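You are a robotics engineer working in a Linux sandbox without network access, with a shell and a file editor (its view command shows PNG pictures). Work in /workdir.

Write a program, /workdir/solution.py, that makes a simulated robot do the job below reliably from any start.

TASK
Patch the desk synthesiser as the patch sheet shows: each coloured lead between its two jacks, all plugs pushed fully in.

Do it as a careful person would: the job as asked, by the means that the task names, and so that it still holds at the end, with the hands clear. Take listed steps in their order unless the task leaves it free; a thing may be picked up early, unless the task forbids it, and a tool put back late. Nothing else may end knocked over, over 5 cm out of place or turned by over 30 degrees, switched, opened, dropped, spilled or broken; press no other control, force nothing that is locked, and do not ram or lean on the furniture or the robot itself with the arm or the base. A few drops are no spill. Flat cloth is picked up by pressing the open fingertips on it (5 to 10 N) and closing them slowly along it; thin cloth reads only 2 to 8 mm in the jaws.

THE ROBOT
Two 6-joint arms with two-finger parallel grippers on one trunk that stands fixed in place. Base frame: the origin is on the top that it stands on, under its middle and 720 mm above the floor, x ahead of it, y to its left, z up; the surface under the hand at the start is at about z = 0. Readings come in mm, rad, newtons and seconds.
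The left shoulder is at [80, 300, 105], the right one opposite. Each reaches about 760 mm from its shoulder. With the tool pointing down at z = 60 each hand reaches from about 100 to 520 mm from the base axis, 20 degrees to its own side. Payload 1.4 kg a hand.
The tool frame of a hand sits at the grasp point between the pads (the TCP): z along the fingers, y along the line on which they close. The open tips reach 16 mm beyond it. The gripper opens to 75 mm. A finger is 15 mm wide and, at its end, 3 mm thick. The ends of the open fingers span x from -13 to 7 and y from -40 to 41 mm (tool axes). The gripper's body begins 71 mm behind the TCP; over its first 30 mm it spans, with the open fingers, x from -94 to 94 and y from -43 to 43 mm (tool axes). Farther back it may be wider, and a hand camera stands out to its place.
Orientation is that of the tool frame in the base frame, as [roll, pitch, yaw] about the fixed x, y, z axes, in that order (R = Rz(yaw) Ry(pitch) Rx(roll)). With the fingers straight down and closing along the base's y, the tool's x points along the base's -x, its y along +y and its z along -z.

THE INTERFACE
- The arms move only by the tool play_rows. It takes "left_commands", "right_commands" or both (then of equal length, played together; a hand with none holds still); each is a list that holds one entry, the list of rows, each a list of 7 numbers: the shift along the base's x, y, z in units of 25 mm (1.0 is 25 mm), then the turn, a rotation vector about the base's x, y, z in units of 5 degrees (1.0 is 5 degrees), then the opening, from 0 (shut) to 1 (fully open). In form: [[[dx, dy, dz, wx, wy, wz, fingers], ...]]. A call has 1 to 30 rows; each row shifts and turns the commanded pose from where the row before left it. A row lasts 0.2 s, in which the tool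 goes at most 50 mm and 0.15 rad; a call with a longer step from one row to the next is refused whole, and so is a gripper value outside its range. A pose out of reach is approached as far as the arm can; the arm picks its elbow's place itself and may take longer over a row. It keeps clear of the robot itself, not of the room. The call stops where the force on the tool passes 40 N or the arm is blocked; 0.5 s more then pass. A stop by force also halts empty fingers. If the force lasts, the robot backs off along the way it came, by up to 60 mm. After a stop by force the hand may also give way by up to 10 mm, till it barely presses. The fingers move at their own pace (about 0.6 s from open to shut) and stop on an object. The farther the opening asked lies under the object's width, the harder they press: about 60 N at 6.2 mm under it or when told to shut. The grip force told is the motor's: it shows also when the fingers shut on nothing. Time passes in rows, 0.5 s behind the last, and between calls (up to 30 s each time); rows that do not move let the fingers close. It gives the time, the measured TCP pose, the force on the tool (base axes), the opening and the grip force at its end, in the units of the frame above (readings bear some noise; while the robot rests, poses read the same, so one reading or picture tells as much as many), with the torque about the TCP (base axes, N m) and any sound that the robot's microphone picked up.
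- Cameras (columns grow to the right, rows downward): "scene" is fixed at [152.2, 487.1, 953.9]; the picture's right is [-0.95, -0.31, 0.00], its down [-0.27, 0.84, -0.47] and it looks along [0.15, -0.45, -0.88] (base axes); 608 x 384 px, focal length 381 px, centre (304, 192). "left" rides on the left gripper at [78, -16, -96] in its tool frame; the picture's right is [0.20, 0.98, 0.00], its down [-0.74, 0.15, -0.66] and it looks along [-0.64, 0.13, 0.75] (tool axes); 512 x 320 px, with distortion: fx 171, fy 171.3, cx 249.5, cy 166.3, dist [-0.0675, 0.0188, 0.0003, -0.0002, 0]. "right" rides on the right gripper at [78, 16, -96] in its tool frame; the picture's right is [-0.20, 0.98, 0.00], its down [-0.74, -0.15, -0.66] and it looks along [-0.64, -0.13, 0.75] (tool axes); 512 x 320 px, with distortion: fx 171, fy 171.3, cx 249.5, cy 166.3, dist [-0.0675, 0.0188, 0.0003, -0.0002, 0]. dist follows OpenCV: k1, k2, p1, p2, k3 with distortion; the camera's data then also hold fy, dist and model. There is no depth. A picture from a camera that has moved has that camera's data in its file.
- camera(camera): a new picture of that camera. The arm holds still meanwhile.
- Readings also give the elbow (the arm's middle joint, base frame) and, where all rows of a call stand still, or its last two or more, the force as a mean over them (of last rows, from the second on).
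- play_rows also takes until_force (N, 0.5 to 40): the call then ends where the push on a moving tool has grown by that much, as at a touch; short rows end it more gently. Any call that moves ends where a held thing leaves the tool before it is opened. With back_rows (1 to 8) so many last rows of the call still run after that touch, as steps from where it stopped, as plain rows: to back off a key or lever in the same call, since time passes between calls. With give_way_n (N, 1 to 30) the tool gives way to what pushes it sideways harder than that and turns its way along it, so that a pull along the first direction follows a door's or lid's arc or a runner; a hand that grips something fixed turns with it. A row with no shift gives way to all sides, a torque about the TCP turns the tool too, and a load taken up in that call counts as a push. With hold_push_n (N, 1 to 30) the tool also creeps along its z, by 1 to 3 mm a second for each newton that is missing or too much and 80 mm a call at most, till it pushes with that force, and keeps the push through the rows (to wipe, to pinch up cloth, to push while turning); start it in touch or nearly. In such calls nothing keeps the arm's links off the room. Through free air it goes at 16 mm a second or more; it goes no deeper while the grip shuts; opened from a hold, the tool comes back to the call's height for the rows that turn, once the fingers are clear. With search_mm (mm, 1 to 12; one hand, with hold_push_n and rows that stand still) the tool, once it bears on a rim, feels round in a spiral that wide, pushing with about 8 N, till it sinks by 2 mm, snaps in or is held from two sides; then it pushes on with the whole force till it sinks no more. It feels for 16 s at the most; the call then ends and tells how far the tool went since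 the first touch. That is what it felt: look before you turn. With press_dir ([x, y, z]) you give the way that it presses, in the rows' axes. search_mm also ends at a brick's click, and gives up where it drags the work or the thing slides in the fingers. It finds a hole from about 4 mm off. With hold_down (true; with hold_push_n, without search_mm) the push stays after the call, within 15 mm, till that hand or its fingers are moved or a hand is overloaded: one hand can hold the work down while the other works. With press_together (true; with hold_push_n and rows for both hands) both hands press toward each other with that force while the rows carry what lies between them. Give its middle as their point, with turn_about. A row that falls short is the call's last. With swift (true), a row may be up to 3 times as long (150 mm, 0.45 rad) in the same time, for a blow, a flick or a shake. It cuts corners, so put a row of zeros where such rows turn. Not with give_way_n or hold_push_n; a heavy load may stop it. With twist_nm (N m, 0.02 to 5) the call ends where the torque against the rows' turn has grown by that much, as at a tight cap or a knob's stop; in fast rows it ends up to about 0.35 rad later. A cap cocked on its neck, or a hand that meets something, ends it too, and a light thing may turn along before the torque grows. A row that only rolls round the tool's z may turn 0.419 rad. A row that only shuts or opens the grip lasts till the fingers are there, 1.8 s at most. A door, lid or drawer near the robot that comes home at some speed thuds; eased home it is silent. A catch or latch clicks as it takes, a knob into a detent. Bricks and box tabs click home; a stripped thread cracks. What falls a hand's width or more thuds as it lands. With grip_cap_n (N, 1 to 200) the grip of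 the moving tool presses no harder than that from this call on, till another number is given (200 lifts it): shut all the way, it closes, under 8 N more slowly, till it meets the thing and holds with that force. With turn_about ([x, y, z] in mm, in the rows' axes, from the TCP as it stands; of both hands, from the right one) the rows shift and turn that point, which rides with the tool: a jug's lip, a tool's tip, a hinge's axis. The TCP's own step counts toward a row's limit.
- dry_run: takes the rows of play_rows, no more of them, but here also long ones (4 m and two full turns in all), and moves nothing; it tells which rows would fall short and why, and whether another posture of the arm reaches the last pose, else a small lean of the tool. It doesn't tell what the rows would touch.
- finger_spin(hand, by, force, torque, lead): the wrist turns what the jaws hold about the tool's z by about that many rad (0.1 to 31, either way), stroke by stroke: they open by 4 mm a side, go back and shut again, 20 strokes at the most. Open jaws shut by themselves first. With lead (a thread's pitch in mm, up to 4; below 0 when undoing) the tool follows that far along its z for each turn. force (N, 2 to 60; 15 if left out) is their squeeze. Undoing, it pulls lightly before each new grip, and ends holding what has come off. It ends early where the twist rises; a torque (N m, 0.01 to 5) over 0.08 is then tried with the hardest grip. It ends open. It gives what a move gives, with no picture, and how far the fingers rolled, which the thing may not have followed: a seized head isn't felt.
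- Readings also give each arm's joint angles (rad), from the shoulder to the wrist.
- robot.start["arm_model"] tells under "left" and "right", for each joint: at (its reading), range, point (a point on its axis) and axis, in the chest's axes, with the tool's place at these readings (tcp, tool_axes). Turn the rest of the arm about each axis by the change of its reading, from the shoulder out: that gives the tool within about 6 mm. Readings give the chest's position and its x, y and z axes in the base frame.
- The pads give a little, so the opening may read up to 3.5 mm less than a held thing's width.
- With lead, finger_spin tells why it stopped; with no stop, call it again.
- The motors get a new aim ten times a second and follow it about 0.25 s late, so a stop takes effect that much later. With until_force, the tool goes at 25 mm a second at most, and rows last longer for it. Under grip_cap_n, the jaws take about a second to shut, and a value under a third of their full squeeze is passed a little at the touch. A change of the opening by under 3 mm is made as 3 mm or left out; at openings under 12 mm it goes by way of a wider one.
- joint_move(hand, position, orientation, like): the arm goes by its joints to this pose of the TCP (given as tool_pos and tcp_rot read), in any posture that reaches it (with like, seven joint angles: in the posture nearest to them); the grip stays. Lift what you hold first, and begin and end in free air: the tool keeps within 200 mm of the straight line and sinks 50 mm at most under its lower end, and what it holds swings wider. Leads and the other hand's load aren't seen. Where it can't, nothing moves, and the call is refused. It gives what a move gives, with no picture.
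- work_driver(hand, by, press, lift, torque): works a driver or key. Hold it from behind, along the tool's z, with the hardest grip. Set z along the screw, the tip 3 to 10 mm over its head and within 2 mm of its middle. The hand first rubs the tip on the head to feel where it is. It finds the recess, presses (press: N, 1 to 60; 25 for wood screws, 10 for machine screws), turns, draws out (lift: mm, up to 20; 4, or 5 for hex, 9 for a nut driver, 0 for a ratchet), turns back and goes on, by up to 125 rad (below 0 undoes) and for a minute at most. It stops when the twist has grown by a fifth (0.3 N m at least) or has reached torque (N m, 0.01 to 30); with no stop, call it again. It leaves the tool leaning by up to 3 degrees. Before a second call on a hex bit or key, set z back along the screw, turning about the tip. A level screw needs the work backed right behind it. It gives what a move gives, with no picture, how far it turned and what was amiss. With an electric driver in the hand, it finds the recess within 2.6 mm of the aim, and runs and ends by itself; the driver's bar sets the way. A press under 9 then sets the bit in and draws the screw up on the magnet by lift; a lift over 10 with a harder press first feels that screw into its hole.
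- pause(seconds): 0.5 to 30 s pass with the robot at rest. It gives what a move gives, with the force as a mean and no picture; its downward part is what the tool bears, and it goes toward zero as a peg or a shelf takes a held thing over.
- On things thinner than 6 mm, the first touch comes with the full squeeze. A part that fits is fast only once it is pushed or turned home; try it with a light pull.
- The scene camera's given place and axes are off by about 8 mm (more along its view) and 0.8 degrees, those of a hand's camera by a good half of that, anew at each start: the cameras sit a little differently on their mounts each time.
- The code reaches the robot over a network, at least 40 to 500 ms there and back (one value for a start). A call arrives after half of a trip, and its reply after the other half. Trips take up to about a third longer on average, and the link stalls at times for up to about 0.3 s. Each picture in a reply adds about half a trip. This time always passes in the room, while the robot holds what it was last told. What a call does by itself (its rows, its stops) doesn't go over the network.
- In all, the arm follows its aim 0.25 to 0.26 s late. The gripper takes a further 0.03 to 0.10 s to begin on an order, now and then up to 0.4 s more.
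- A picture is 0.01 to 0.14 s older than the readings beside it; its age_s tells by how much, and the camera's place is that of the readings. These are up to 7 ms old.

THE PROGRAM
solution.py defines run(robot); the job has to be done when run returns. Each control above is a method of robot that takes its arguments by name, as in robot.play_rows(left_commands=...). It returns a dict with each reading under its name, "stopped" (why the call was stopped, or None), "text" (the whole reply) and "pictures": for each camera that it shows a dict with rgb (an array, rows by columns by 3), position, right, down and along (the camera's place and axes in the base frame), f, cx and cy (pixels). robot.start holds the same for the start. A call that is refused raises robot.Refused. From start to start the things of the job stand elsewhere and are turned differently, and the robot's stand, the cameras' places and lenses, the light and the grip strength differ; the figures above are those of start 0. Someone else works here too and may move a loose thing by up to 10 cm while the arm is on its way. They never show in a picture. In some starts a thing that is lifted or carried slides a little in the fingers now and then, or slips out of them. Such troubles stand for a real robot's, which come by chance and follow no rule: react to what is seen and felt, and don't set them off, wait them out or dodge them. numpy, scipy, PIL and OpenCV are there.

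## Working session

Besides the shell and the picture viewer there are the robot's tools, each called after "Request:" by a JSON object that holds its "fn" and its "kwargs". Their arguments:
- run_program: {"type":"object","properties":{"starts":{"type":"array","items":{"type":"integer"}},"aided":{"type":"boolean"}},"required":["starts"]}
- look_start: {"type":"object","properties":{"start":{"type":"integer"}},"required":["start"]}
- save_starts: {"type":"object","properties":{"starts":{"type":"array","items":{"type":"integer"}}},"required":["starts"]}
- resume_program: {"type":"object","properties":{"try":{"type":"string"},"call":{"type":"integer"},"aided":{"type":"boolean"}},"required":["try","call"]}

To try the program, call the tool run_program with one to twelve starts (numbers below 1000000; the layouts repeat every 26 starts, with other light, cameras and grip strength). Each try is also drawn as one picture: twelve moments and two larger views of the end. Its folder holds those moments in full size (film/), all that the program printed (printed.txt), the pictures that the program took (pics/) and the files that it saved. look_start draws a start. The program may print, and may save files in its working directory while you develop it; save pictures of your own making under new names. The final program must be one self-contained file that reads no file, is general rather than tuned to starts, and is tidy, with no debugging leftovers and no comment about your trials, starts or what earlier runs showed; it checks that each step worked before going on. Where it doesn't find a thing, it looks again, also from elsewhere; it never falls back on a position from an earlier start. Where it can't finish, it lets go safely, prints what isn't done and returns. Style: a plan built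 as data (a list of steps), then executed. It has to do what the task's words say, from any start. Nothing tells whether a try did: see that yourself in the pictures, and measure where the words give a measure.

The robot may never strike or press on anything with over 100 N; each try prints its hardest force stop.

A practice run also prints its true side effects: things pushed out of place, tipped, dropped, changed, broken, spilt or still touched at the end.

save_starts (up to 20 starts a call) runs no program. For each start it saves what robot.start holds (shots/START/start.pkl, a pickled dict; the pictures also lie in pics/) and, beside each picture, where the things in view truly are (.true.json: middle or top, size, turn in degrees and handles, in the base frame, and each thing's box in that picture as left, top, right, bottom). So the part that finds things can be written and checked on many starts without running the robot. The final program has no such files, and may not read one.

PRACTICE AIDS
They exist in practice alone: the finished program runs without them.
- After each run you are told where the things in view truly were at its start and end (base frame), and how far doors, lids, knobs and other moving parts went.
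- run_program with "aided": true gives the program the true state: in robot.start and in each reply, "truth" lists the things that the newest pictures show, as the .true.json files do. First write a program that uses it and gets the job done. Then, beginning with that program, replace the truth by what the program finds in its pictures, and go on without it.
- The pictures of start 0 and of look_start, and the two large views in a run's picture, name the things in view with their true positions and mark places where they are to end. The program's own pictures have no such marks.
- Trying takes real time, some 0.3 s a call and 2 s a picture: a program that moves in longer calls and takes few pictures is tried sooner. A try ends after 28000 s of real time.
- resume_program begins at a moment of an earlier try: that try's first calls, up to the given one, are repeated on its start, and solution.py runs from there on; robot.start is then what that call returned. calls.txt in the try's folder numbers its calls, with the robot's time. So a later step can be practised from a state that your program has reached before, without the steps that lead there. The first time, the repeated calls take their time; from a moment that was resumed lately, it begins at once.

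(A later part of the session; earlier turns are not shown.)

View /workdir/runs/032_start229/film.png

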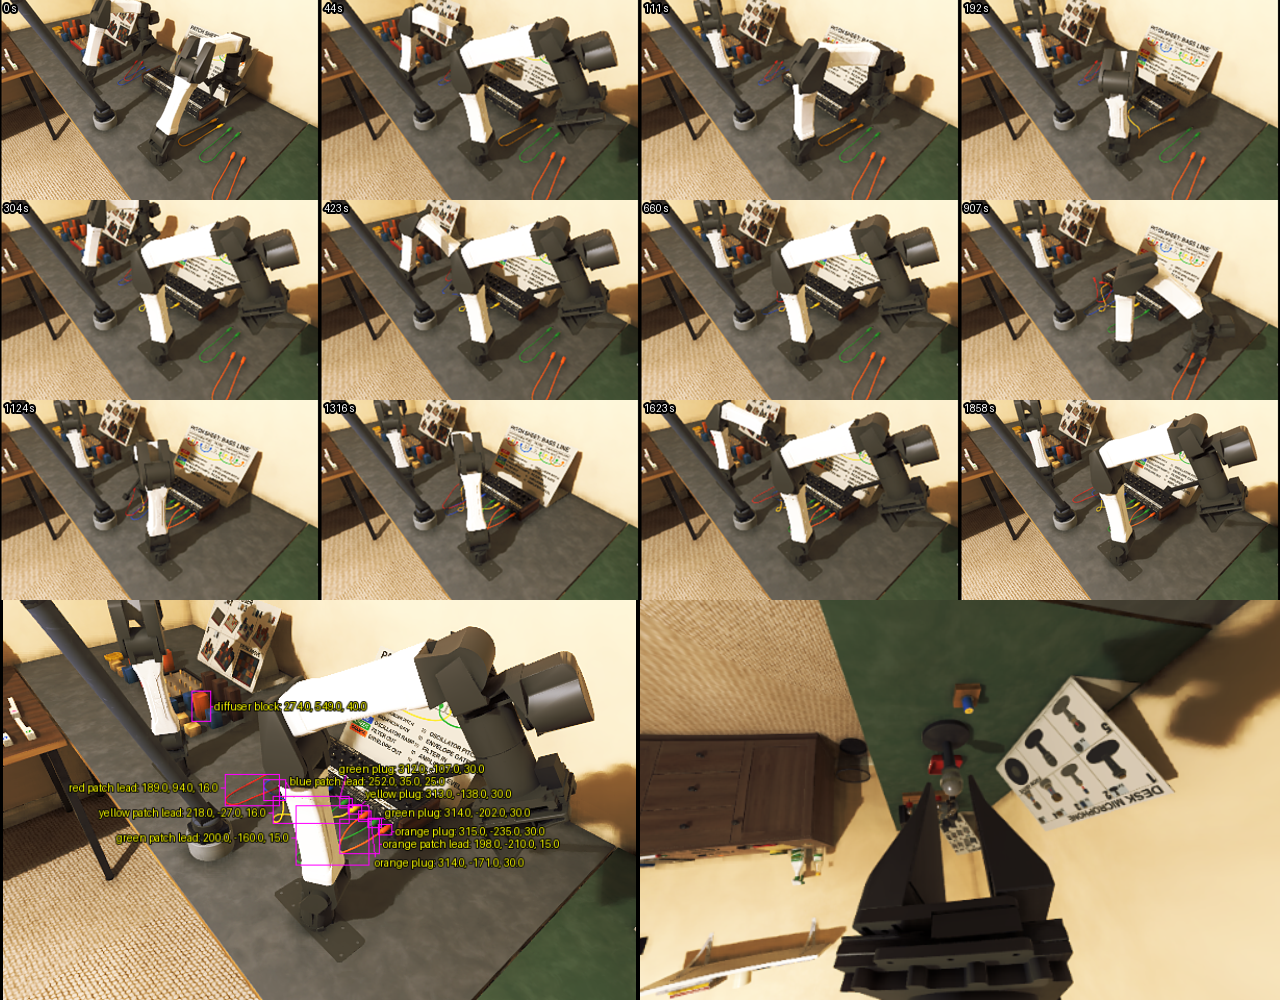

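```bash
cd /workdir; ls; ls src; wc -l src/*; md5sum solution.py tmp/final_032.py
```

```text
__pycache__
ed.py
exp
geo.py
lib.py
mk.sh
mkfinal.py
mont.py
pics
runs
shots
solution.py
src
src_014
src_017
src_018
src_020
src_020b
src_021
src_022
src_024
src_025
src_027
src_028
src_029
src_032
start0
tmp
00_head.py
10_geometry.py
20_panel.py
30_fingers.py
40_plugs.py
45_sheet.py
50_chain.py
60_arm.py
70_bench.py
75_insertion.py
80_job.py
90_run.py
   13 src/00_head.py
  114 src/10_geometry.py
  140 src/20_panel.py
   29 src/30_fingers.py
  250 src/40_plugs.py
   42 src/45_sheet.py
   61 src/50_chain.py
  201 src/60_arm.py
  181 src/70_bench.py
  106 src/75_insertion.py
  724 src/80_job.py
   49 src/90_run.py
 1910 total
3a5db19628db0e976eee06c29d56d326  solution.py
3a5db19628db0e976eee06c29d56d326  tmp/final_032.py
```

```bash
cd /workdir; cat src/90_run.py; cat src/30_fingers.py
```

```text
# ---------------------------------------------------------------- the plan

Step = namedtuple("Step", "name action arguments")


def preparing_plan(job):
    plan = [Step(f"park the {arm.side} arm", job.park, (arm,)) for arm in job.arms]
    for arm in job.arms:
        plan += [Step(f"measure the {arm.side} fingers", job.measure_fingers, (arm,)),
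                 Step(f"measure the {arm.side} arm", job.measure_arm, (arm,))]
    return plan + [Step("read the sheet", job.read_sheet, ()), Step("look over the desk", job.survey, ())]


def patching_plan(job):
    """A step for each plug that isn't home yet."""
    return [Step(f"{colour} lead into {JACK_NAMES[jack]}", job.connect, (colour, jack))
            for colour, jack in job.connections()]


def attempt(job, step, tries=3):
    """Carries out a step, letting go and beginning anew after a trouble. Tells whether it worked."""
    for _ in range(tries):
        try:
            dbg('STEP',step.name)
            if job.troubled:
                job.let_go()
            step.action(*step.arguments)
            job.troubled = False
            return True
        except Trouble as trouble:
            print(f"{step.name}: {trouble}")
            job.troubled = True
    return False


def run(robot):
    job = Job(robot)
    undone = next(([step] for step in preparing_plan(job) if not attempt(job, step)), [])
    if not undone:
        for _ in range(6):
            for step in patching_plan(job) + [Step("check all plugs", job.check_all, ())]:
                if not job.late:
                    attempt(job, step)
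            undone = patching_plan(job)
            if job.late or not undone:
                break
    for arm in job.arms:
        attempt(job, Step(f"clear the {arm.side} hand", job.park, (arm,)))
    print("Not done: " + "; ".join(step.name for step in undone) if undone else "The synthesiser is patched.")
# ---------------------------------------------------------------- the fingers in their own camera

FULL_OPENING = 75.0


def fingertip(side, opening):
    """The corner of a finger's end that its camera sees outermost (tool frame)."""
    return np.array([5.5, side * (opening / 2 + 1.4), 15.5])


def find_fingertip(view, mount, side, opening):
    """The pixel of a fingertip that stands dark against something bright, or None."""
    zoom, reach = 4, 22
    tip = fingertip(side, opening)
    guess, beyond = view.project(carry(inverse(mount), [tip, tip + (0, -side * 1.5, 10)]))
    outward = unit(beyond - guess)
    corner = np.round(guess).astype(int) - reach
    patch = view.rgb[corner[1]:corner[1] + 2 * reach, corner[0]:corner[0] + 2 * reach].max(-1).astype(np.float32)
    dark, bright = np.percentile(patch, (3, 70))
    if bright < 2 * dark + 30:
        return None
    patch = cv2.resize(patch, None, fx=zoom, fy=zoom, interpolation=cv2.INTER_CUBIC)
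    labels, _ = ndimage.label(patch < dark + 0.55 * (bright - dark))
    finger = labels == 1 + np.argmax(np.bincount(labels.ravel())[1:])
    pixels = (np.argwhere(finger)[:, ::-1] + 0.5) / zoom - 0.5 + corner
    along = pixels @ outward
    end = pixels[along > along.max() - 2.5].mean(0)
    end += outward * (along.max() - end @ outward)
    return end if np.abs(end - guess).max() < reach - 3 else None
```

```bash
cd /workdir; cat src/40_plugs.py; cat src/45_sheet.py
```

```text
# ---------------------------------------------------------------- plugs in a picture
# Plug frame: origin in the middle of the plug, x toward the pin's tip.

HUES = {"red": (-30, 9), "orange": (9, 29), "yellow": (29, 80), "green": (88, 168), "blue": (180, 262)}
PLUG_RADIUS, PLUG_SHOULDER, PLUG_TIP = 6.0, 11.5, 25.5
CORD_RADIUS, CORD_STEP = 2.0, 10.0
GRIP_OPENING, CORD_OPENING = 28.0, 15.0  # of the fingers, when they come down about a plug or a cord
PLUG_PROFILE = ((-60, 2), (-25.5, 2), (-25, 2.5), (-13.5, 4), (-13, PLUG_RADIUS), (PLUG_SHOULDER, PLUG_RADIUS))
ALONG, ACROSS = np.meshgrid(np.arange(-42.0, 33), np.arange(-11.0, 12))
BODY = (ALONG[0] > -11) & (ALONG[0] < 9)
DISC = cv2.getStructuringElement(cv2.MORPH_ELLIPSE, (7, 7))

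# clutter tells how much lead is in the fingers' way when they come down so far (mm) aside of the plug.
Plug = namedtuple("Plug", "colour place score clutter aside", defaults=(0, 0, 0))


def hue_and_strength(rgb, white):
    """Hue (degrees), chroma and saturation, with the given colour taken as neutral."""
    balanced = (rgb * (white.mean() / white)).astype(np.float32)
    hue = (cv2.cvtColor(balanced, cv2.COLOR_RGB2HSV)[..., 0] + 60) % 360 - 60
    chroma = np.ptp(balanced, axis=-1)
    return hue, chroma, chroma / (balanced.max(-1) + 8)


def colour_maps(view):
    """For each lead's colour, how surely (0 to 1) each pixel has it. The desk near the camera counts as neutral."""
    rgb = blur(view.rgb.astype(np.float32), 0.6)
    near = rgb[:len(rgb) * 2 // 5].reshape(-1, 3) + 1
    plain = near[(np.ptp(near, axis=1) < 0.4 * near.max(1)) & (near.max(1) < 190)]
    white = np.median(plain[plain.sum(1) >= np.median(plain.sum(1))], 0) if len(plain) > 500 else np.ones(3)
    hue, chroma, strength = hue_and_strength(rgb, white)
    maps = {}
    for colour, (low, high) in HUES.items():
        faint, full = (0.33, 0.62) if high < 90 else (0.14, 0.4)
        inside = ramp(np.minimum(hue - low, high - hue), -2.5, 2.5)
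        share = chroma / (cv2.dilate(chroma * inside, DISC) + 1)
        maps[colour] = inside * np.minimum(ramp(strength, faint, full), ramp(share, 0.2, 0.62))
    return maps


@lru_cache(None)
def plug_outline(slant, pixel):
    """The plug's silhouette on the plane through its axis, and each cell's weight.

    slant is the cotangent of the angle between the axis and the line of sight, pixel a pixel's size (mm).
    """
    stations = np.arange(-60, PLUG_SHOULDER + 0.1, 0.5)
    radii = np.interp(stations, *np.transpose(PLUG_PROFILE))
    stretch = math.hypot(1, slant)
    along = (ALONG[..., None] - stations) / (radii * slant + 0.3)
    across = ACROSS[..., None] / (radii + 0.3)
    reach = np.hypot(along, across) + 1e-6
    slope = np.hypot(along * stretch / (radii * slant + 0.3), across / (radii + 0.3)) / reach + 1e-6
    gap = ((reach - 1) / slope).min(-1)
    weight = (gap < 3 + pixel) * np.clip((ALONG + 36 + 3 * slant) / 14, 0, 1)
    return 1 / (1 + np.exp(np.clip(gap / (0.35 * pixel), -30, 30))), weight


def likeness(model, seen, weight):
    """The weighted correlation of two pictures."""
    weight = (weight / weight.sum()).ravel()
    model, seen = model.ravel() - weight @ model.ravel(), seen.ravel() - weight @ seen.ravel()
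    return weight @ (model * seen) / math.sqrt(weight @ model ** 2 * (weight @ seen ** 2 + 0.01))


def plug_match(view, image, hidden, place, rear_only):
    """How well (up to 1) a colour's map shows a plug's outline at a place in the camera's frame.

    A side on which the lead's other plug touches it is left out, and so is the front of a plug between the fingers.
    The second figure also asks that the body is thicker than a cord and that the lead ends there.
    """
    centre, axis = place[:3, 3], place[:3, 0]
    sight = unit(centre)
    side = np.cross(axis, sight)
    sine = max(np.linalg.norm(side), 0.3)
    pixel = np.linalg.norm(centre) * sight[2] ** 1.3 / view.focal[0] if sight[2] > 0.2 else 3
    model, weight = plug_outline(round(20 * math.sqrt(1 - sine ** 2) / sine) / 20, max(round(4 * pixel), 2) / 4)
    points = centre + ALONG[..., None] * axis + ACROSS[..., None] * unit(side)
    seen, shown = view.sample(image, points)
    seen = seen * shown
    covered = view.sample(hidden, points)[0]
    weight = weight * (1 - 0.7 * covered)
    if rear_only:
        return (likeness(model, seen, weight * (1 - ramp(ALONG, -10, -2))),) * 2
    match = likeness(model, seen, weight)
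    for way in (1, -1):
        out = way * ACROSS[:, 0]
        twin = seen[out > 7][:, BODY].mean() - seen[out > 3][:, ALONG[0] < -28].mean(1).min()
        if twin > 0.5:
            match = max(match, likeness(model, seen, weight * (out < PLUG_RADIUS)[:, None]) - 0.24 + 0.2 * twin)
    body = (seen + covered * model)[2:-2, BODY].sum(0).mean()
    beyond = seen[3:-3, ALONG[0] > PLUG_SHOULDER].sum(0).min()
    return match, match - 0.3 * beyond / max(body, 5) - 0.04 * max(10 - body, 0)


def lying(x, y, heading):
    """The place of a plug that lies on the desk."""
    angle = math.radians(heading)
    return pose([[math.cos(angle), -math.sin(angle), 0], [math.sin(angle), math.cos(angle), 0], [0, 0, 1]],
                (x, y, PLUG_RADIUS))


def patch_of(along, across, up):
    """A level grid of points."""
    return np.stack(np.broadcast_arrays(np.asarray(along, float)[:, None], across, up), -1)


PLUG_ROOM = patch_of(range(-30, 30, 2), range(-22, 23, 2), -4)  # the part of the desk that a plug and the fingers need


def climb(score, start, steps):
    """The values near the start that give the highest score."""
    start, steps = np.array(start, float), np.array(steps, float)
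    best = minimize(lambda scaled: -score(start + scaled * steps), np.zeros(len(start)), method="Nelder-Mead",
                    options={"initial_simplex": np.vstack([np.zeros(len(start)), np.eye(len(start))]) - 0.25,
                             "xatol": 0.08, "fatol": 1e-3, "maxfev": 120})
    return start + best.x * steps


def overlap(plug, other):
    """Whether two findings can't both be plugs."""
    ahead, aside, _ = carry(inverse(other.place), plug.place[:3, 3])
    return abs(ahead) < 20 and abs(aside) < 8


class PlugPicture:
    """A picture, sorted by the leads' colours. Places are given in the base frame."""

    def __init__(self, sighting):
        self.view, self.eye, self.to_camera = sighting.view, sighting.camera[:3, 3], inverse(sighting.camera)
        self.maps = colour_maps(self.view)
        self.coloured = np.minimum(sum(self.maps.values()), 1)
        self.others = {colour: np.maximum(self.coloured - image, 0) for colour, image in self.maps.items()}

    def sample(self, image, points, unseen=0.0):
        values, shown = self.view.sample(image, carry(self.to_camera, points))
        return np.where(shown, values, unseen)

    def leads(self, points):
        """How much each point of a grid is covered by leads. Unseen points count as a little covered."""
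        return self.sample(self.coloured, points, 0.05)

    def match(self, colour, place, rear_only=False):
        return plug_match(self.view, self.maps[colour], self.others[colour], self.to_camera @ place, rear_only)

    def fit(self, colour, placing, start, steps, doubt=np.inf, rear_only=False):
        """The values for which the place placing(values) suits the picture, and their score."""
        def score(values):
            return self.match(colour, placing(values), rear_only)[0] - 0.003 * np.sum(((values - start) / doubt) ** 2)

        values = climb(score, start, steps)
        return values, self.match(colour, placing(values), rear_only)[1]

    def finger_room(self, place, radius, opening, asides):
        """The clutter either side of a lying plug or cord, and the shift aside (mm) at which it is least.

        A plug in the fingers' way counts much more than a cord.
        """
        across = np.arange(-34, 35)
        cover = self.leads(carry(place, patch_of(range(-26, 17), across, radius - PLUG_RADIUS))).astype(np.float32)
        thick = cv2.morphologyEx(cover, cv2.MORPH_OPEN, cv2.getStructuringElement(cv2.MORPH_ELLIPSE, (9, 9)))
        options = []
        for aside in asides:
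            pads = [(side * across, opening / 2 + side * aside) for side in (1, -1)]
            ways = [(out >= min(radius + 5, pad - 1)) & (out <= pad + 5) for out, pad in pads]
            options.append((float(np.mean([cover[9:-9, way].mean() for way in ways]) + 0.012 * abs(aside)
                                  + 2.5 * max(0, *(thick[9:-9, way].mean() - 0.08 for way in ways))), aside))
        return min(options)

    def fit_lying(self, colour, guess):
        """The plug that lies near a guessed place."""
        values, score = self.fit(colour, lambda values: lying(*values),
                                 np.array([*guess[:2, 3], heading_of(guess[:3, 0])]), (3, 3, 8))
        place = lying(*values)
        beside, aside = self.finger_room(place, PLUG_RADIUS, GRIP_OPENING, (0, 3, -3, 6, -6))
        above = self.sample(self.others[colour], carry(place, patch_of(range(-16, 20), range(-5, 6), 5))).mean()
        return Plug(colour, place, score, beside + 2 * float(above), aside)

    def fit_blob(self, colour, middle):
        """The plugs that a blob of colour may be: one pointing any way, or two side by side."""
        def ranked(places):
            scored = [(self.match(colour, place)[0], place) for place in places]
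            return [place for score, place in sorted(scored, key=lambda each: -each[0]) if score > 0.45]

        places = ranked([lying(*middle, heading) @ pose(None, (ahead, aside, 0))
                         for heading, ahead, aside in product(range(-180, 180, 15), (-9, -3, 4), (-7, 0, 7))])
        plugs = []
        while places and len(plugs) < 3:
            plugs.append(self.fit_lying(colour, places[0]))
            places = [place for place in places if place[:3, 0] @ places[0][:3, 0] < 0.7]
        if plugs:
            best = max(plugs, key=lambda plug: plug.score).place
            twins = ranked([best @ pose(about_z(turn), (ahead, aside, 0))
                            for ahead, aside, turn in product((-10, -3, 3, 10), (-13, 13), (-10, 0, 10))])
            plugs += [self.fit_lying(colour, place) for place in twins[:1]]
        return plugs

    def stretch_behind(self, colour, place, aside):
        """The stretch of cord one step behind a place and up to so far (mm) aside, told like a plug lying there."""
        options = list(product(range(-aside, aside + 1), range(-24, 25, 4)))
        places = [place @ pose(about_z(turn), (0, shift, 0)) @ pose(None, (-CORD_STEP, 0, 0)) for shift, turn in options]
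        lines = patch_of(range(-14, 11, 2), (0, 7, -7), CORD_RADIUS + 1 - PLUG_RADIUS).reshape(-1, 3)
        own = self.sample(self.maps[colour], [carry(each, lines) for each in places])
        cover = own.reshape(len(places), -1, 3).mean(1) @ (1, -0.5, -0.5)
        best = np.argmax(cover - np.abs(options) @ (0.01, 0.004))
        beside, aside = self.finger_room(places[best], CORD_RADIUS + 1, CORD_OPENING, (0, 2, -2))
        between = self.sample(self.others[colour], carry(places[best], patch_of(range(-17, 8), range(-8, 9), -3))).mean()
        return Plug(colour, places[best], float(cover[best]), beside + 2.5 * float(between), aside)

    def cord_of(self, plug, count=24):
        """The stretches of a lying plug's cord, from the plug on, as far as the picture shows them."""
        stretches = [self.stretch_behind(plug.colour, plug.place @ pose(None, (-2 * CORD_STEP, 0, 0)), 5)]
        while len(stretches) < count and max(stretch.score for stretch in stretches[-4:]) > 0.3:
            stretches.append(self.stretch_behind(plug.colour, stretches[-1].place, 1))
        return [stretch for stretch in stretches[1:] if stretch.score > 0.5]

    def lacks_cord(self, plug):
        """Whether the picture shows the desk behind a seeming plug, but no thin cord there."""
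        shown = self.sample(self.coloured, carry(plug.place, [[(-55, 0, 0)]]), -1).min() >= 0
        return shown and max((stretch.score for stretch in self.cord_of(plug, 6)), default=0) < 0.65

    def in_the_way(self, start, end):
        """How much of other leads a dragged plug meets: at the worst on its way, and around its end."""
        def others(points):
            return self.leads(points) * (np.abs(carry(inverse(start), points)[..., 1]) > PLUG_RADIUS + 3)

        way = np.linspace(*(carry(place, np.outer(range(-20, 12, 2), (1, 0, 0))) for place in (start, end)), 40)
        return others(way).mean(1).max(), others(carry(end, PLUG_ROOM)).mean()

    def find(self, colours, middle, reach):
        """The plugs of the given colours that lie on the desk within reach (mm) of a place, best first."""
        cell = 2.0
        steps = np.arange(-reach - 20, reach + 20, cell)
        desk = patch_of(middle[0] + steps, middle[1] + steps, PLUG_RADIUS)
        near = np.linalg.norm(desk - self.eye, axis=-1) < min(430, 3.2 * self.eye[2])
        near &= np.linalg.norm(desk[..., :2] - middle[:2], axis=-1) < reach
        plugs = []
        for colour in colours:
            top = self.sample(self.maps[colour], desk)
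            bulk = ndimage.maximum_filter(ndimage.distance_transform_edt(top > 0.4), 31) * cell
            thick = (blur(top, 4.5 / cell) - 1.1 * blur(top, 14 / cell)) * near * (bulk < 19)
            peaks = np.argwhere((thick == ndimage.maximum_filter(thick, 7)) & (thick > 0.2))
            for peak in sorted(peaks, key=lambda peak: -thick[tuple(peak)])[:12]:
                plugs += self.fit_blob(colour, desk[tuple(peak)][:2])
        plugs = [plug._replace(score=plug.score - 0.13 * self.lacks_cord(plug)) for plug in plugs if plug.score > 0.65]
        kept = []
        for plug in sorted(plugs, key=lambda plug: -plug.score):
            if plug.score > 0.65 and not any(overlap(plug, other) for other in kept):
                kept.append(plug)
        return kept
# ---------------------------------------------------------------- the patch sheet

SHEET_LEAN, SHEET_BEHIND, DIAGRAM_UP = 28.0, 190.0, 193.0
UNUSED = "unused"


def usual_sheet(panel):
    """Where to start looking for the diagram: on a sheet that leans behind the case, facing the robot."""
    lean = Rotation.from_euler("y", SHEET_LEAN, degrees=True).as_matrix()
    return pose(lean, carry(panel, (SHEET_BEHIND, 0, 0))) @ pose(None, (0, 0, DIAGRAM_UP))


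def read_diagram(view, camera):
    """For each jack of the diagram the colour of its dot, UNUSED, or None where that isn't clear."""
    rgb = view.rgb.astype(np.float32) + 3
    patch = np.stack(np.broadcast_arrays(0.0, np.arange(-2.0, 3)[:, None], np.arange(-2.0, 3)), -1)
    readings = []
    for index in range(len(JACK_NAMES)):
        samples = [view.sample(rgb, carry(inverse(camera), jack_point(index) + offset + patch * size))
                   for offset, size in (((0, 0, 0), 1), ((0, 10.5, 3), 0.4), ((0, -10.5, 3), 0.4))]
        dot, left, right = (np.median(values, (0, 1)) for values, _ in samples)
        paper = (left + right) / 2
        hue, _, strength = (value.item() for value in hue_and_strength(dot[None, None], paper))
        if not all(shown.all() for _, shown in samples) or abs(math.log(left.sum() / right.sum())) > 1:
            readings.append(None)
        elif strength > 0.33:
            readings.append(next((colour for colour, (low, high) in HUES.items() if low < hue < high), None))
        else:
            readings.append(UNUSED if strength < 0.15 and dot.sum() > 0.75 * min(left.sum(), right.sum()) else None)
    return readings


def agreed_patch(readings):
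    """The two jacks of each colour, once the readings agree on every jack. Else None."""
    jacks = {}
    for index, votes in enumerate(zip(*readings)):
        ranked = Counter(vote for vote in votes if vote).most_common() + [(None, 0)] * 2
        if ranked[0][1] < ranked[1][1] + 2:
            return None
        jacks.setdefault(ranked[0][0], []).append(index)
    jacks.pop(UNUSED, None)
    return jacks if jacks and all(len(pair) == 2 for pair in jacks.values()) else None
```

```bash
cd /workdir; cat src/00_head.py src/10_geometry.py src/20_panel.py src/50_chain.py
```

```text
"""Patches the desk synthesiser as its patch sheet shows."""

import math
from collections import Counter, namedtuple
from functools import lru_cache
from itertools import product

import cv2
import numpy as np
from PIL import Image, ImageDraw, ImageFont
from scipy import ndimage
from scipy.optimize import least_squares, minimize
from scipy.spatial.transform import Rotation
# ---------------------------------------------------------------- geometry

def pose(rotation=None, position=(0, 0, 0)):
    """A rigid placement as a 4 x 4 matrix."""
    matrix = np.eye(4)
    if rotation is not None:
        matrix[:3, :3] = rotation
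    matrix[:3, 3] = position
    return matrix


def nudge(twist):
    """The placement of a shift (mm) and a rotation vector (rad)."""
    return pose(cv2.Rodrigues(np.array(twist[3:], float))[0], twist[:3])


def twist_of(matrix):
    return np.r_[matrix[:3, 3], Rotation.from_matrix(matrix[:3, :3]).as_rotvec()]


def turn_between(first, second):
    """The rotation vector, in the outer frame, that turns one placement into the other."""
    return cv2.Rodrigues(second[:3, :3] @ first[:3, :3].T)[0].ravel()


def inverse(matrix):
    return pose(matrix[:3, :3].T, -matrix[:3, :3].T @ matrix[:3, 3])


def carry(matrix, points):
    return np.asarray(points, float) @ matrix[:3, :3].T + matrix[:3, 3]


def unit(vector):
    return np.asarray(vector, float) / np.linalg.norm(vector, axis=-1, keepdims=True)


def apart(first, second):
    return float(np.linalg.norm(first[:3, 3] - second[:3, 3]))


def about_z(degrees):
    return Rotation.from_euler("z", degrees, degrees=True).as_matrix()


def wrap(degrees):
    return (degrees + 180) % 360 - 180


def heading_of(direction):
    return math.degrees(math.atan2(direction[1], direction[0]))


def hand_axes(heading, lean, roll=0):
    """Tool axes: fingers down, their tips leaning toward the heading, rolled about it (degrees)."""
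    turn = Rotation.from_euler("ZXY", [heading, roll, -lean], degrees=True)
    return turn.as_matrix() @ np.diag([-1.0, 1.0, -1.0])


def hand_pose(x, y, z, heading, lean, roll=0):
    return pose(hand_axes(heading, lean, roll), (x, y, z))


def moved(matrix, shift):
    return pose(None, shift) @ matrix


def at_height(matrix, z):
    return moved(matrix, (0, 0, z - matrix[2, 3]))


def on_desk(matrix):
    return pose(about_z(heading_of(matrix[:3, 0])), (*matrix[:2, 3], 0))


class View:
    """A picture with its lens. Points are given in the camera's own frame."""

    def __init__(self, picture):
        self.rgb = np.ascontiguousarray(picture["rgb"], np.uint8)
        self.size = np.array(self.rgb.shape[1::-1])
        self.focal = np.array([picture["f"], picture.get("fy", picture["f"])], float)
        self.centre = np.array([picture["cx"], picture["cy"]], float)
        self.dist = np.array(picture.get("dist", np.zeros(5)), float)
        axes = np.column_stack([picture["right"], picture["down"], picture["along"]])
        self.told = pose(Rotation.from_matrix(axes).as_matrix(), picture["position"])
        self.log_grey = np.log(cv2.cvtColor(self.rgb, cv2.COLOR_RGB2GRAY).astype(np.float32) + 8)

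    def project(self, points):
        depth = np.maximum(points[..., 2], 1.0)
        x, y = np.clip(points[..., 0] / depth, -4, 4), np.clip(points[..., 1] / depth, -4, 4)
        k1, k2, p1, p2, k3 = self.dist
        r = x * x + y * y
        gain = 1 + r * (k1 + r * (k2 + r * k3))
        bent = np.stack([x * gain + 2 * p1 * x * y + p2 * (r + 2 * x * x),
                         y * gain + p1 * (r + 2 * y * y) + 2 * p2 * x * y], -1)
        return bent * self.focal + self.centre

    def inside(self, pixels, margin=1):
        return np.all((pixels >= margin) & (pixels <= self.size - 1 - margin), -1)

    def sample(self, image, points):
        """The image's values at a grid of points, and which of the points it shows."""
        pixels = self.project(points).astype(np.float32)
        values = cv2.remap(image, pixels, None, cv2.INTER_LINEAR, borderMode=cv2.BORDER_REPLICATE)
        return values, self.inside(pixels) & (points[..., 2] > 1)


def blur(image, sigma):
    return cv2.GaussianBlur(image, (0, 0), sigma)


def ramp(values, low, high):
    return np.clip((values - low) / (high - low), 0, 1)
# ---------------------------------------------------------------- the front panel and the sheet's diagram of it
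# Frame of either print: origin under the middle of the row of jacks, x into it, y to the left, z up along it.

JACK_PITCH, JACK_HEIGHT = 32.0, 30.0
CASE_HALF_WIDTH, CASE_DEPTH, CASE_HEIGHT = 212.0, 135.0, 72.0
MODULES = (("SEQUENCER", ("PITCH", "GATE")), ("OSCILLATOR", ("PITCH", "RAMP", "PULSE")),
           ("FILTER", ("IN", "CUTOFF", "OUT")), ("ENVELOPE", ("GATE", "OUT")), ("AMPLIFIER", ("IN", "LEVEL")))
JACK_NAMES = [f"{module} {label}" for module, labels in MODULES for label in labels]
LABEL_SIZES = {"PITCH": (26, 6.3), "GATE": (26, 7), "RAMP": (26, 6.3), "PULSE": (25.7, 5.7), "IN": (10.5, 7.5),
               "CUTOFF": (26, 4.6), "OUT": (22.5, 7.6), "LEVEL": (26, 6)}
PRINT_HALF_WIDTH = 196

# Heights are counted from the row of jacks, sizes are (width, height), all in mm.
Print = namedtuple("Print", "top ink frame names_at name_sizes ring title")
PANEL = Print(58, 1, (-24.9, 25.9), -17.7, ((54.2, 6.2), (71.2, 8), (38.5, 8), (53.5, 7), (54, 7)), (8.8, 4, 130), None)
SHEET = Print(106, -1, (-12, 41.4), 31.4, ((56, 6.3), (86.4, 9.5), (50, 9.5), (56, 7), (56, 7)), (14, 8, 200),
              ("PATCH SHEET:", 91, 60, (200, 20.5)))

Fit = namedtuple("Fit", "camera support information")


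def jack_point(index):
    return np.array([0.0, (5.5 - index) * JACK_PITCH, JACK_HEIGHT])


@lru_cache(None)
def draw_print(kind, cell):
    """The lettering, frames and jack rings, drawn with square cells of the given size (mm)."""
    scale = 8
    canvas = Image.new("L", (2 * PRINT_HALF_WIDTH * scale, kind.top * scale))
    pen = ImageDraw.Draw(canvas)
    font = ImageFont.load_default(96)

    def box(y, z, size):
        column, row = (PRINT_HALF_WIDTH - y) * scale, (kind.top - JACK_HEIGHT - z) * scale
        return [round(column - size[0] * scale / 2), round(row - size[1] * scale / 2),
                round(column + size[0] * scale / 2) - 1, round(row + size[1] * scale / 2) - 1]

    def write(words, y, z, size):
        letters = Image.new("L", (900, 140))
        ImageDraw.Draw(letters).text((10, 10), words, 255, font, stroke_width=3)
        left, top, right, bottom = box(y, z, size)
        canvas.paste(letters.crop(letters.getbbox()).resize((right - left + 1, bottom - top + 1)), (left, top))

    first = 0
    for (module, labels), name_size in zip(MODULES, kind.name_sizes):
        middle = jack_point(first + (len(labels) - 1) / 2)[1]
        frame_size = len(labels) * JACK_PITCH - 1.8, kind.frame[1] - kind.frame[0]
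        pen.rounded_rectangle(box(middle, sum(kind.frame) / 2, frame_size), 12, None, 255, 6)
        write(module, middle, kind.names_at, name_size)
        for index, label in enumerate(labels, first):
            y = jack_point(index)[1]
            write(label, y, 17.3, LABEL_SIZES[label])
            pen.ellipse(box(y, 0, [kind.ring[0]] * 2), kind.ring[2])
            pen.ellipse(box(y, 0, [kind.ring[1]] * 2), 0)
        first += len(labels)
    if kind.title:
        write(*kind.title)
    size = (round(2 * PRINT_HALF_WIDTH / cell), round(kind.top / cell))
    return cv2.resize(np.asarray(canvas, np.float32) * kind.ink / 255, size, interpolation=cv2.INTER_AREA)


def print_grid(kind, cell, more_y=0, more_z=0):
    """The points that belong to the cells of draw_print, with a margin (mm)."""
    y = np.arange(PRINT_HALF_WIDTH + more_y - cell / 2, -PRINT_HALF_WIDTH - more_y, -cell)
    z = np.arange(kind.top + more_z - cell / 2, -more_z, -cell)
    return np.stack(np.broadcast_arrays(0.0, y[None, :], z[:, None]), -1)


def detail(image, sigma):
    return blur(image, sigma) - blur(image, 2 * sigma + 2)


def slide_print(kind, view, camera, reach_y, reach_z):
    """Slides the print over the picture. Gives the best match and the camera's pose moved to suit it."""
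    cell = 2
    seen, shown = view.sample(view.log_grey, carry(inverse(camera), print_grid(kind, cell, reach_y, reach_z)))
    seen = detail(seen, 0.8) * shown
    seen /= np.sqrt(blur(seen * seen, 4)) + 0.04
    scores = cv2.matchTemplate(seen, detail(draw_print(kind, cell), 0.8), cv2.TM_CCOEFF_NORMED)
    _, best, _, (column, row) = cv2.minMaxLoc(scores)
    return best, pose(None, (0, column * cell - reach_y, row * cell - reach_z)) @ camera


def fit_print(kind, view, camera):
    """Refines the camera's pose in the print's frame by laying the print over the picture.

    Parts that a hand or a lead hides match badly and get no weight. support is the share that matched.
    """
    start = camera
    prior = np.diag(np.repeat([15, 0.06], 3) ** -2.0)
    for sigma in (3.0, 2.0, 1.3, 0.9):
        cell = 2 if sigma > 2.5 else 1
        grid = print_grid(kind, cell)
        model = detail(draw_print(kind, cell), sigma / cell)
        slope_z, slope_y = (-slope / cell for slope in np.gradient(model))
        window = (3 + 1.5 * sigma) / cell
        model_power = blur(model * model, window) + 1e-4
        for _ in range(6):
            local = carry(inverse(camera), grid)
            seen, shown = view.sample(view.log_grey, local)
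            seen = detail(seen, sigma / cell)
            shared, power = blur(seen * model, window), blur(seen * seen, window) + 1e-4
            match = shared / np.sqrt(model_power * power)
            gain = shared / model_power
            trust = ramp(match, 0.35, 0.7) ** 2 * (blur(shown.astype(np.float32), 2) > 0.98)
            sight = grid - camera[:3, 3]
            pixel_area = np.linalg.norm(sight, axis=-1) * local[..., 2] ** 2 / abs(camera[0, 3]) / view.focal[0] ** 2
            weight = trust / (power * (1.05 - match ** 2)) * cell ** 2 / (30 * (sigma ** 2 + pixel_area))
            along = np.stack([-(slope_y * sight[..., 1] + slope_z * sight[..., 2]) / sight[..., 0],
                              slope_y, slope_z], -1) * gain[..., None]
            along = along @ camera[:3, :3]
            jacobian = np.concatenate([along, np.cross(local, along)], -1).reshape(-1, 6)
            weighted = jacobian * weight.reshape(-1, 1)
            information = weighted.T @ jacobian
            pull = weighted.T @ (seen - gain * model).ravel() - prior @ twist_of(inverse(start) @ camera)
            camera = camera @ nudge(np.linalg.solve(information + prior, pull))
    return Fit(camera, float((trust * model_power).sum() / model_power.sum()), information)


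def search_print(kind, view, camera, place, reach, turn, tilt, least_support=0.33):
    """Finds a print within reach (mm), turn and tilt (degrees) of the place it is thought at, or gives None."""
    slide = 2 * round(reach / 2) + 10, 2 * round(2 * tilt + reach * abs(place[0, 2]) / 2) + 10

    def match_at(depth, yaw, roll):
        offset = pose(Rotation.from_euler("xz", [roll, yaw], degrees=True).as_matrix(), (depth, 0, 0))
        return *slide_print(kind, view, offset @ inverse(place) @ camera, *slide), depth, yaw, roll

    def spread(half, step):
        return np.arange(-round(half / step), round(half / step) + 1) * step

    ranked = sorted((match_at(depth, yaw, roll) for depth in spread(reach, 12) for yaw in spread(turn, 4)
                     for roll in spread(tilt, 3)), key=lambda found: -found[0])
    for _, _, depth, yaw, roll in ranked[:4]:
        finer = (match_at(depth + more, yaw + swing, roll + rock)
                 for more in (-5, 0, 5) for swing in (-2, 0, 2) for rock in (-1.5, 0, 1.5))
        fit = fit_print(kind, view, max(finer, key=lambda found: found[0])[1])
        if fit.support > least_support:
            return fit
    return None
# ---------------------------------------------------------------- an arm's joints

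JOINT_STIFFNESS = np.array([80e3, 80e3, 80e3, 10e3, 10e3, 10e3])  # N mm per rad


class Chain:
    """The kinematics of one arm."""

    def __init__(self, model, chest):
        self.used = [index for index, (low, high) in enumerate(model["range"]) if high > low]
        self.rest = np.array(model["at"])[self.used]
        self.limits = np.array(model["range"])[self.used].T
        self.points = carry(chest, np.array(model["point"])[self.used])
        self.axes = unit(np.array(model["axis"])[self.used]) @ chest[:3, :3].T
        self.tool = chest @ pose(Rotation.from_matrix(np.array(model["tool_axes"]).T).as_matrix(), model["tcp"])

    def place(self, joints):
        """The tool's pose, and a point and the direction of each joint's axis."""
        link, points, axes = np.eye(4), [], []
        for point, axis, angle in zip(self.points, self.axes, joints - self.rest):
            points.append(carry(link, point))
            axes.append(link[:3, :3] @ axis)
            turn = cv2.Rodrigues(axis * angle)[0]
            link = link @ pose(turn, point - turn @ point)
        return link @ self.tool, np.array(points), np.array(axes)

    def forward(self, joints):
        return self.place(joints)[0]

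    def torques(self, joints, force, at):
        """The joint torques that go with a force through a point (base frame)."""
        _, points, axes = self.place(joints)
        return np.sum(axes * np.cross(at - points, force), 1)

    def weight(self, joints):
        """Roughly the torque (N m) that the links' weight puts on each joint."""
        tool, points, axes = self.place(joints)
        centres = np.array([points[0], (points[1] + points[2]) / 2, (points[2] + points[3]) / 2,
                            points[4], points[5], carry(tool, (0, 0, -90))])
        masses = np.triu(np.tile([0, 1.4, 1.0, 0.45, 0.4, 0.7], (6, 1)))
        levers = masses @ centres - masses.sum(1)[:, None] * points
        return np.sum(axes * np.cross(levers, (0, 0, -9.81e-3)), 1)

    def solve(self, goal, joints):
        """The joint angles near the given ones that reach the goal, or None."""
        joints = np.array(joints)
        for _ in range(30):
            tool, points, axes = self.place(joints)
            error = np.r_[goal[:3, 3] - tool[:3, 3], 200 * turn_between(tool, goal)]
            if np.abs(error).max() < 0.02:
                return joints
            jacobian = np.vstack([np.cross(axes, tool[:3, 3] - points).T, 200 * axes.T])
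            step = np.linalg.solve(jacobian.T @ jacobian + 4 * np.eye(6), jacobian.T @ error)
            joints += step / max(1, np.abs(step).max() / 0.4)
        return None

    def room(self, joints):
        """How far (rad) a posture is from the joints' limits and from a stretched elbow."""
        if joints is None:
            return -1.0
        return min((joints - self.limits[0]).min(), (self.limits[1] - joints).min(), (joints[2] - 0.45) / 2)
```

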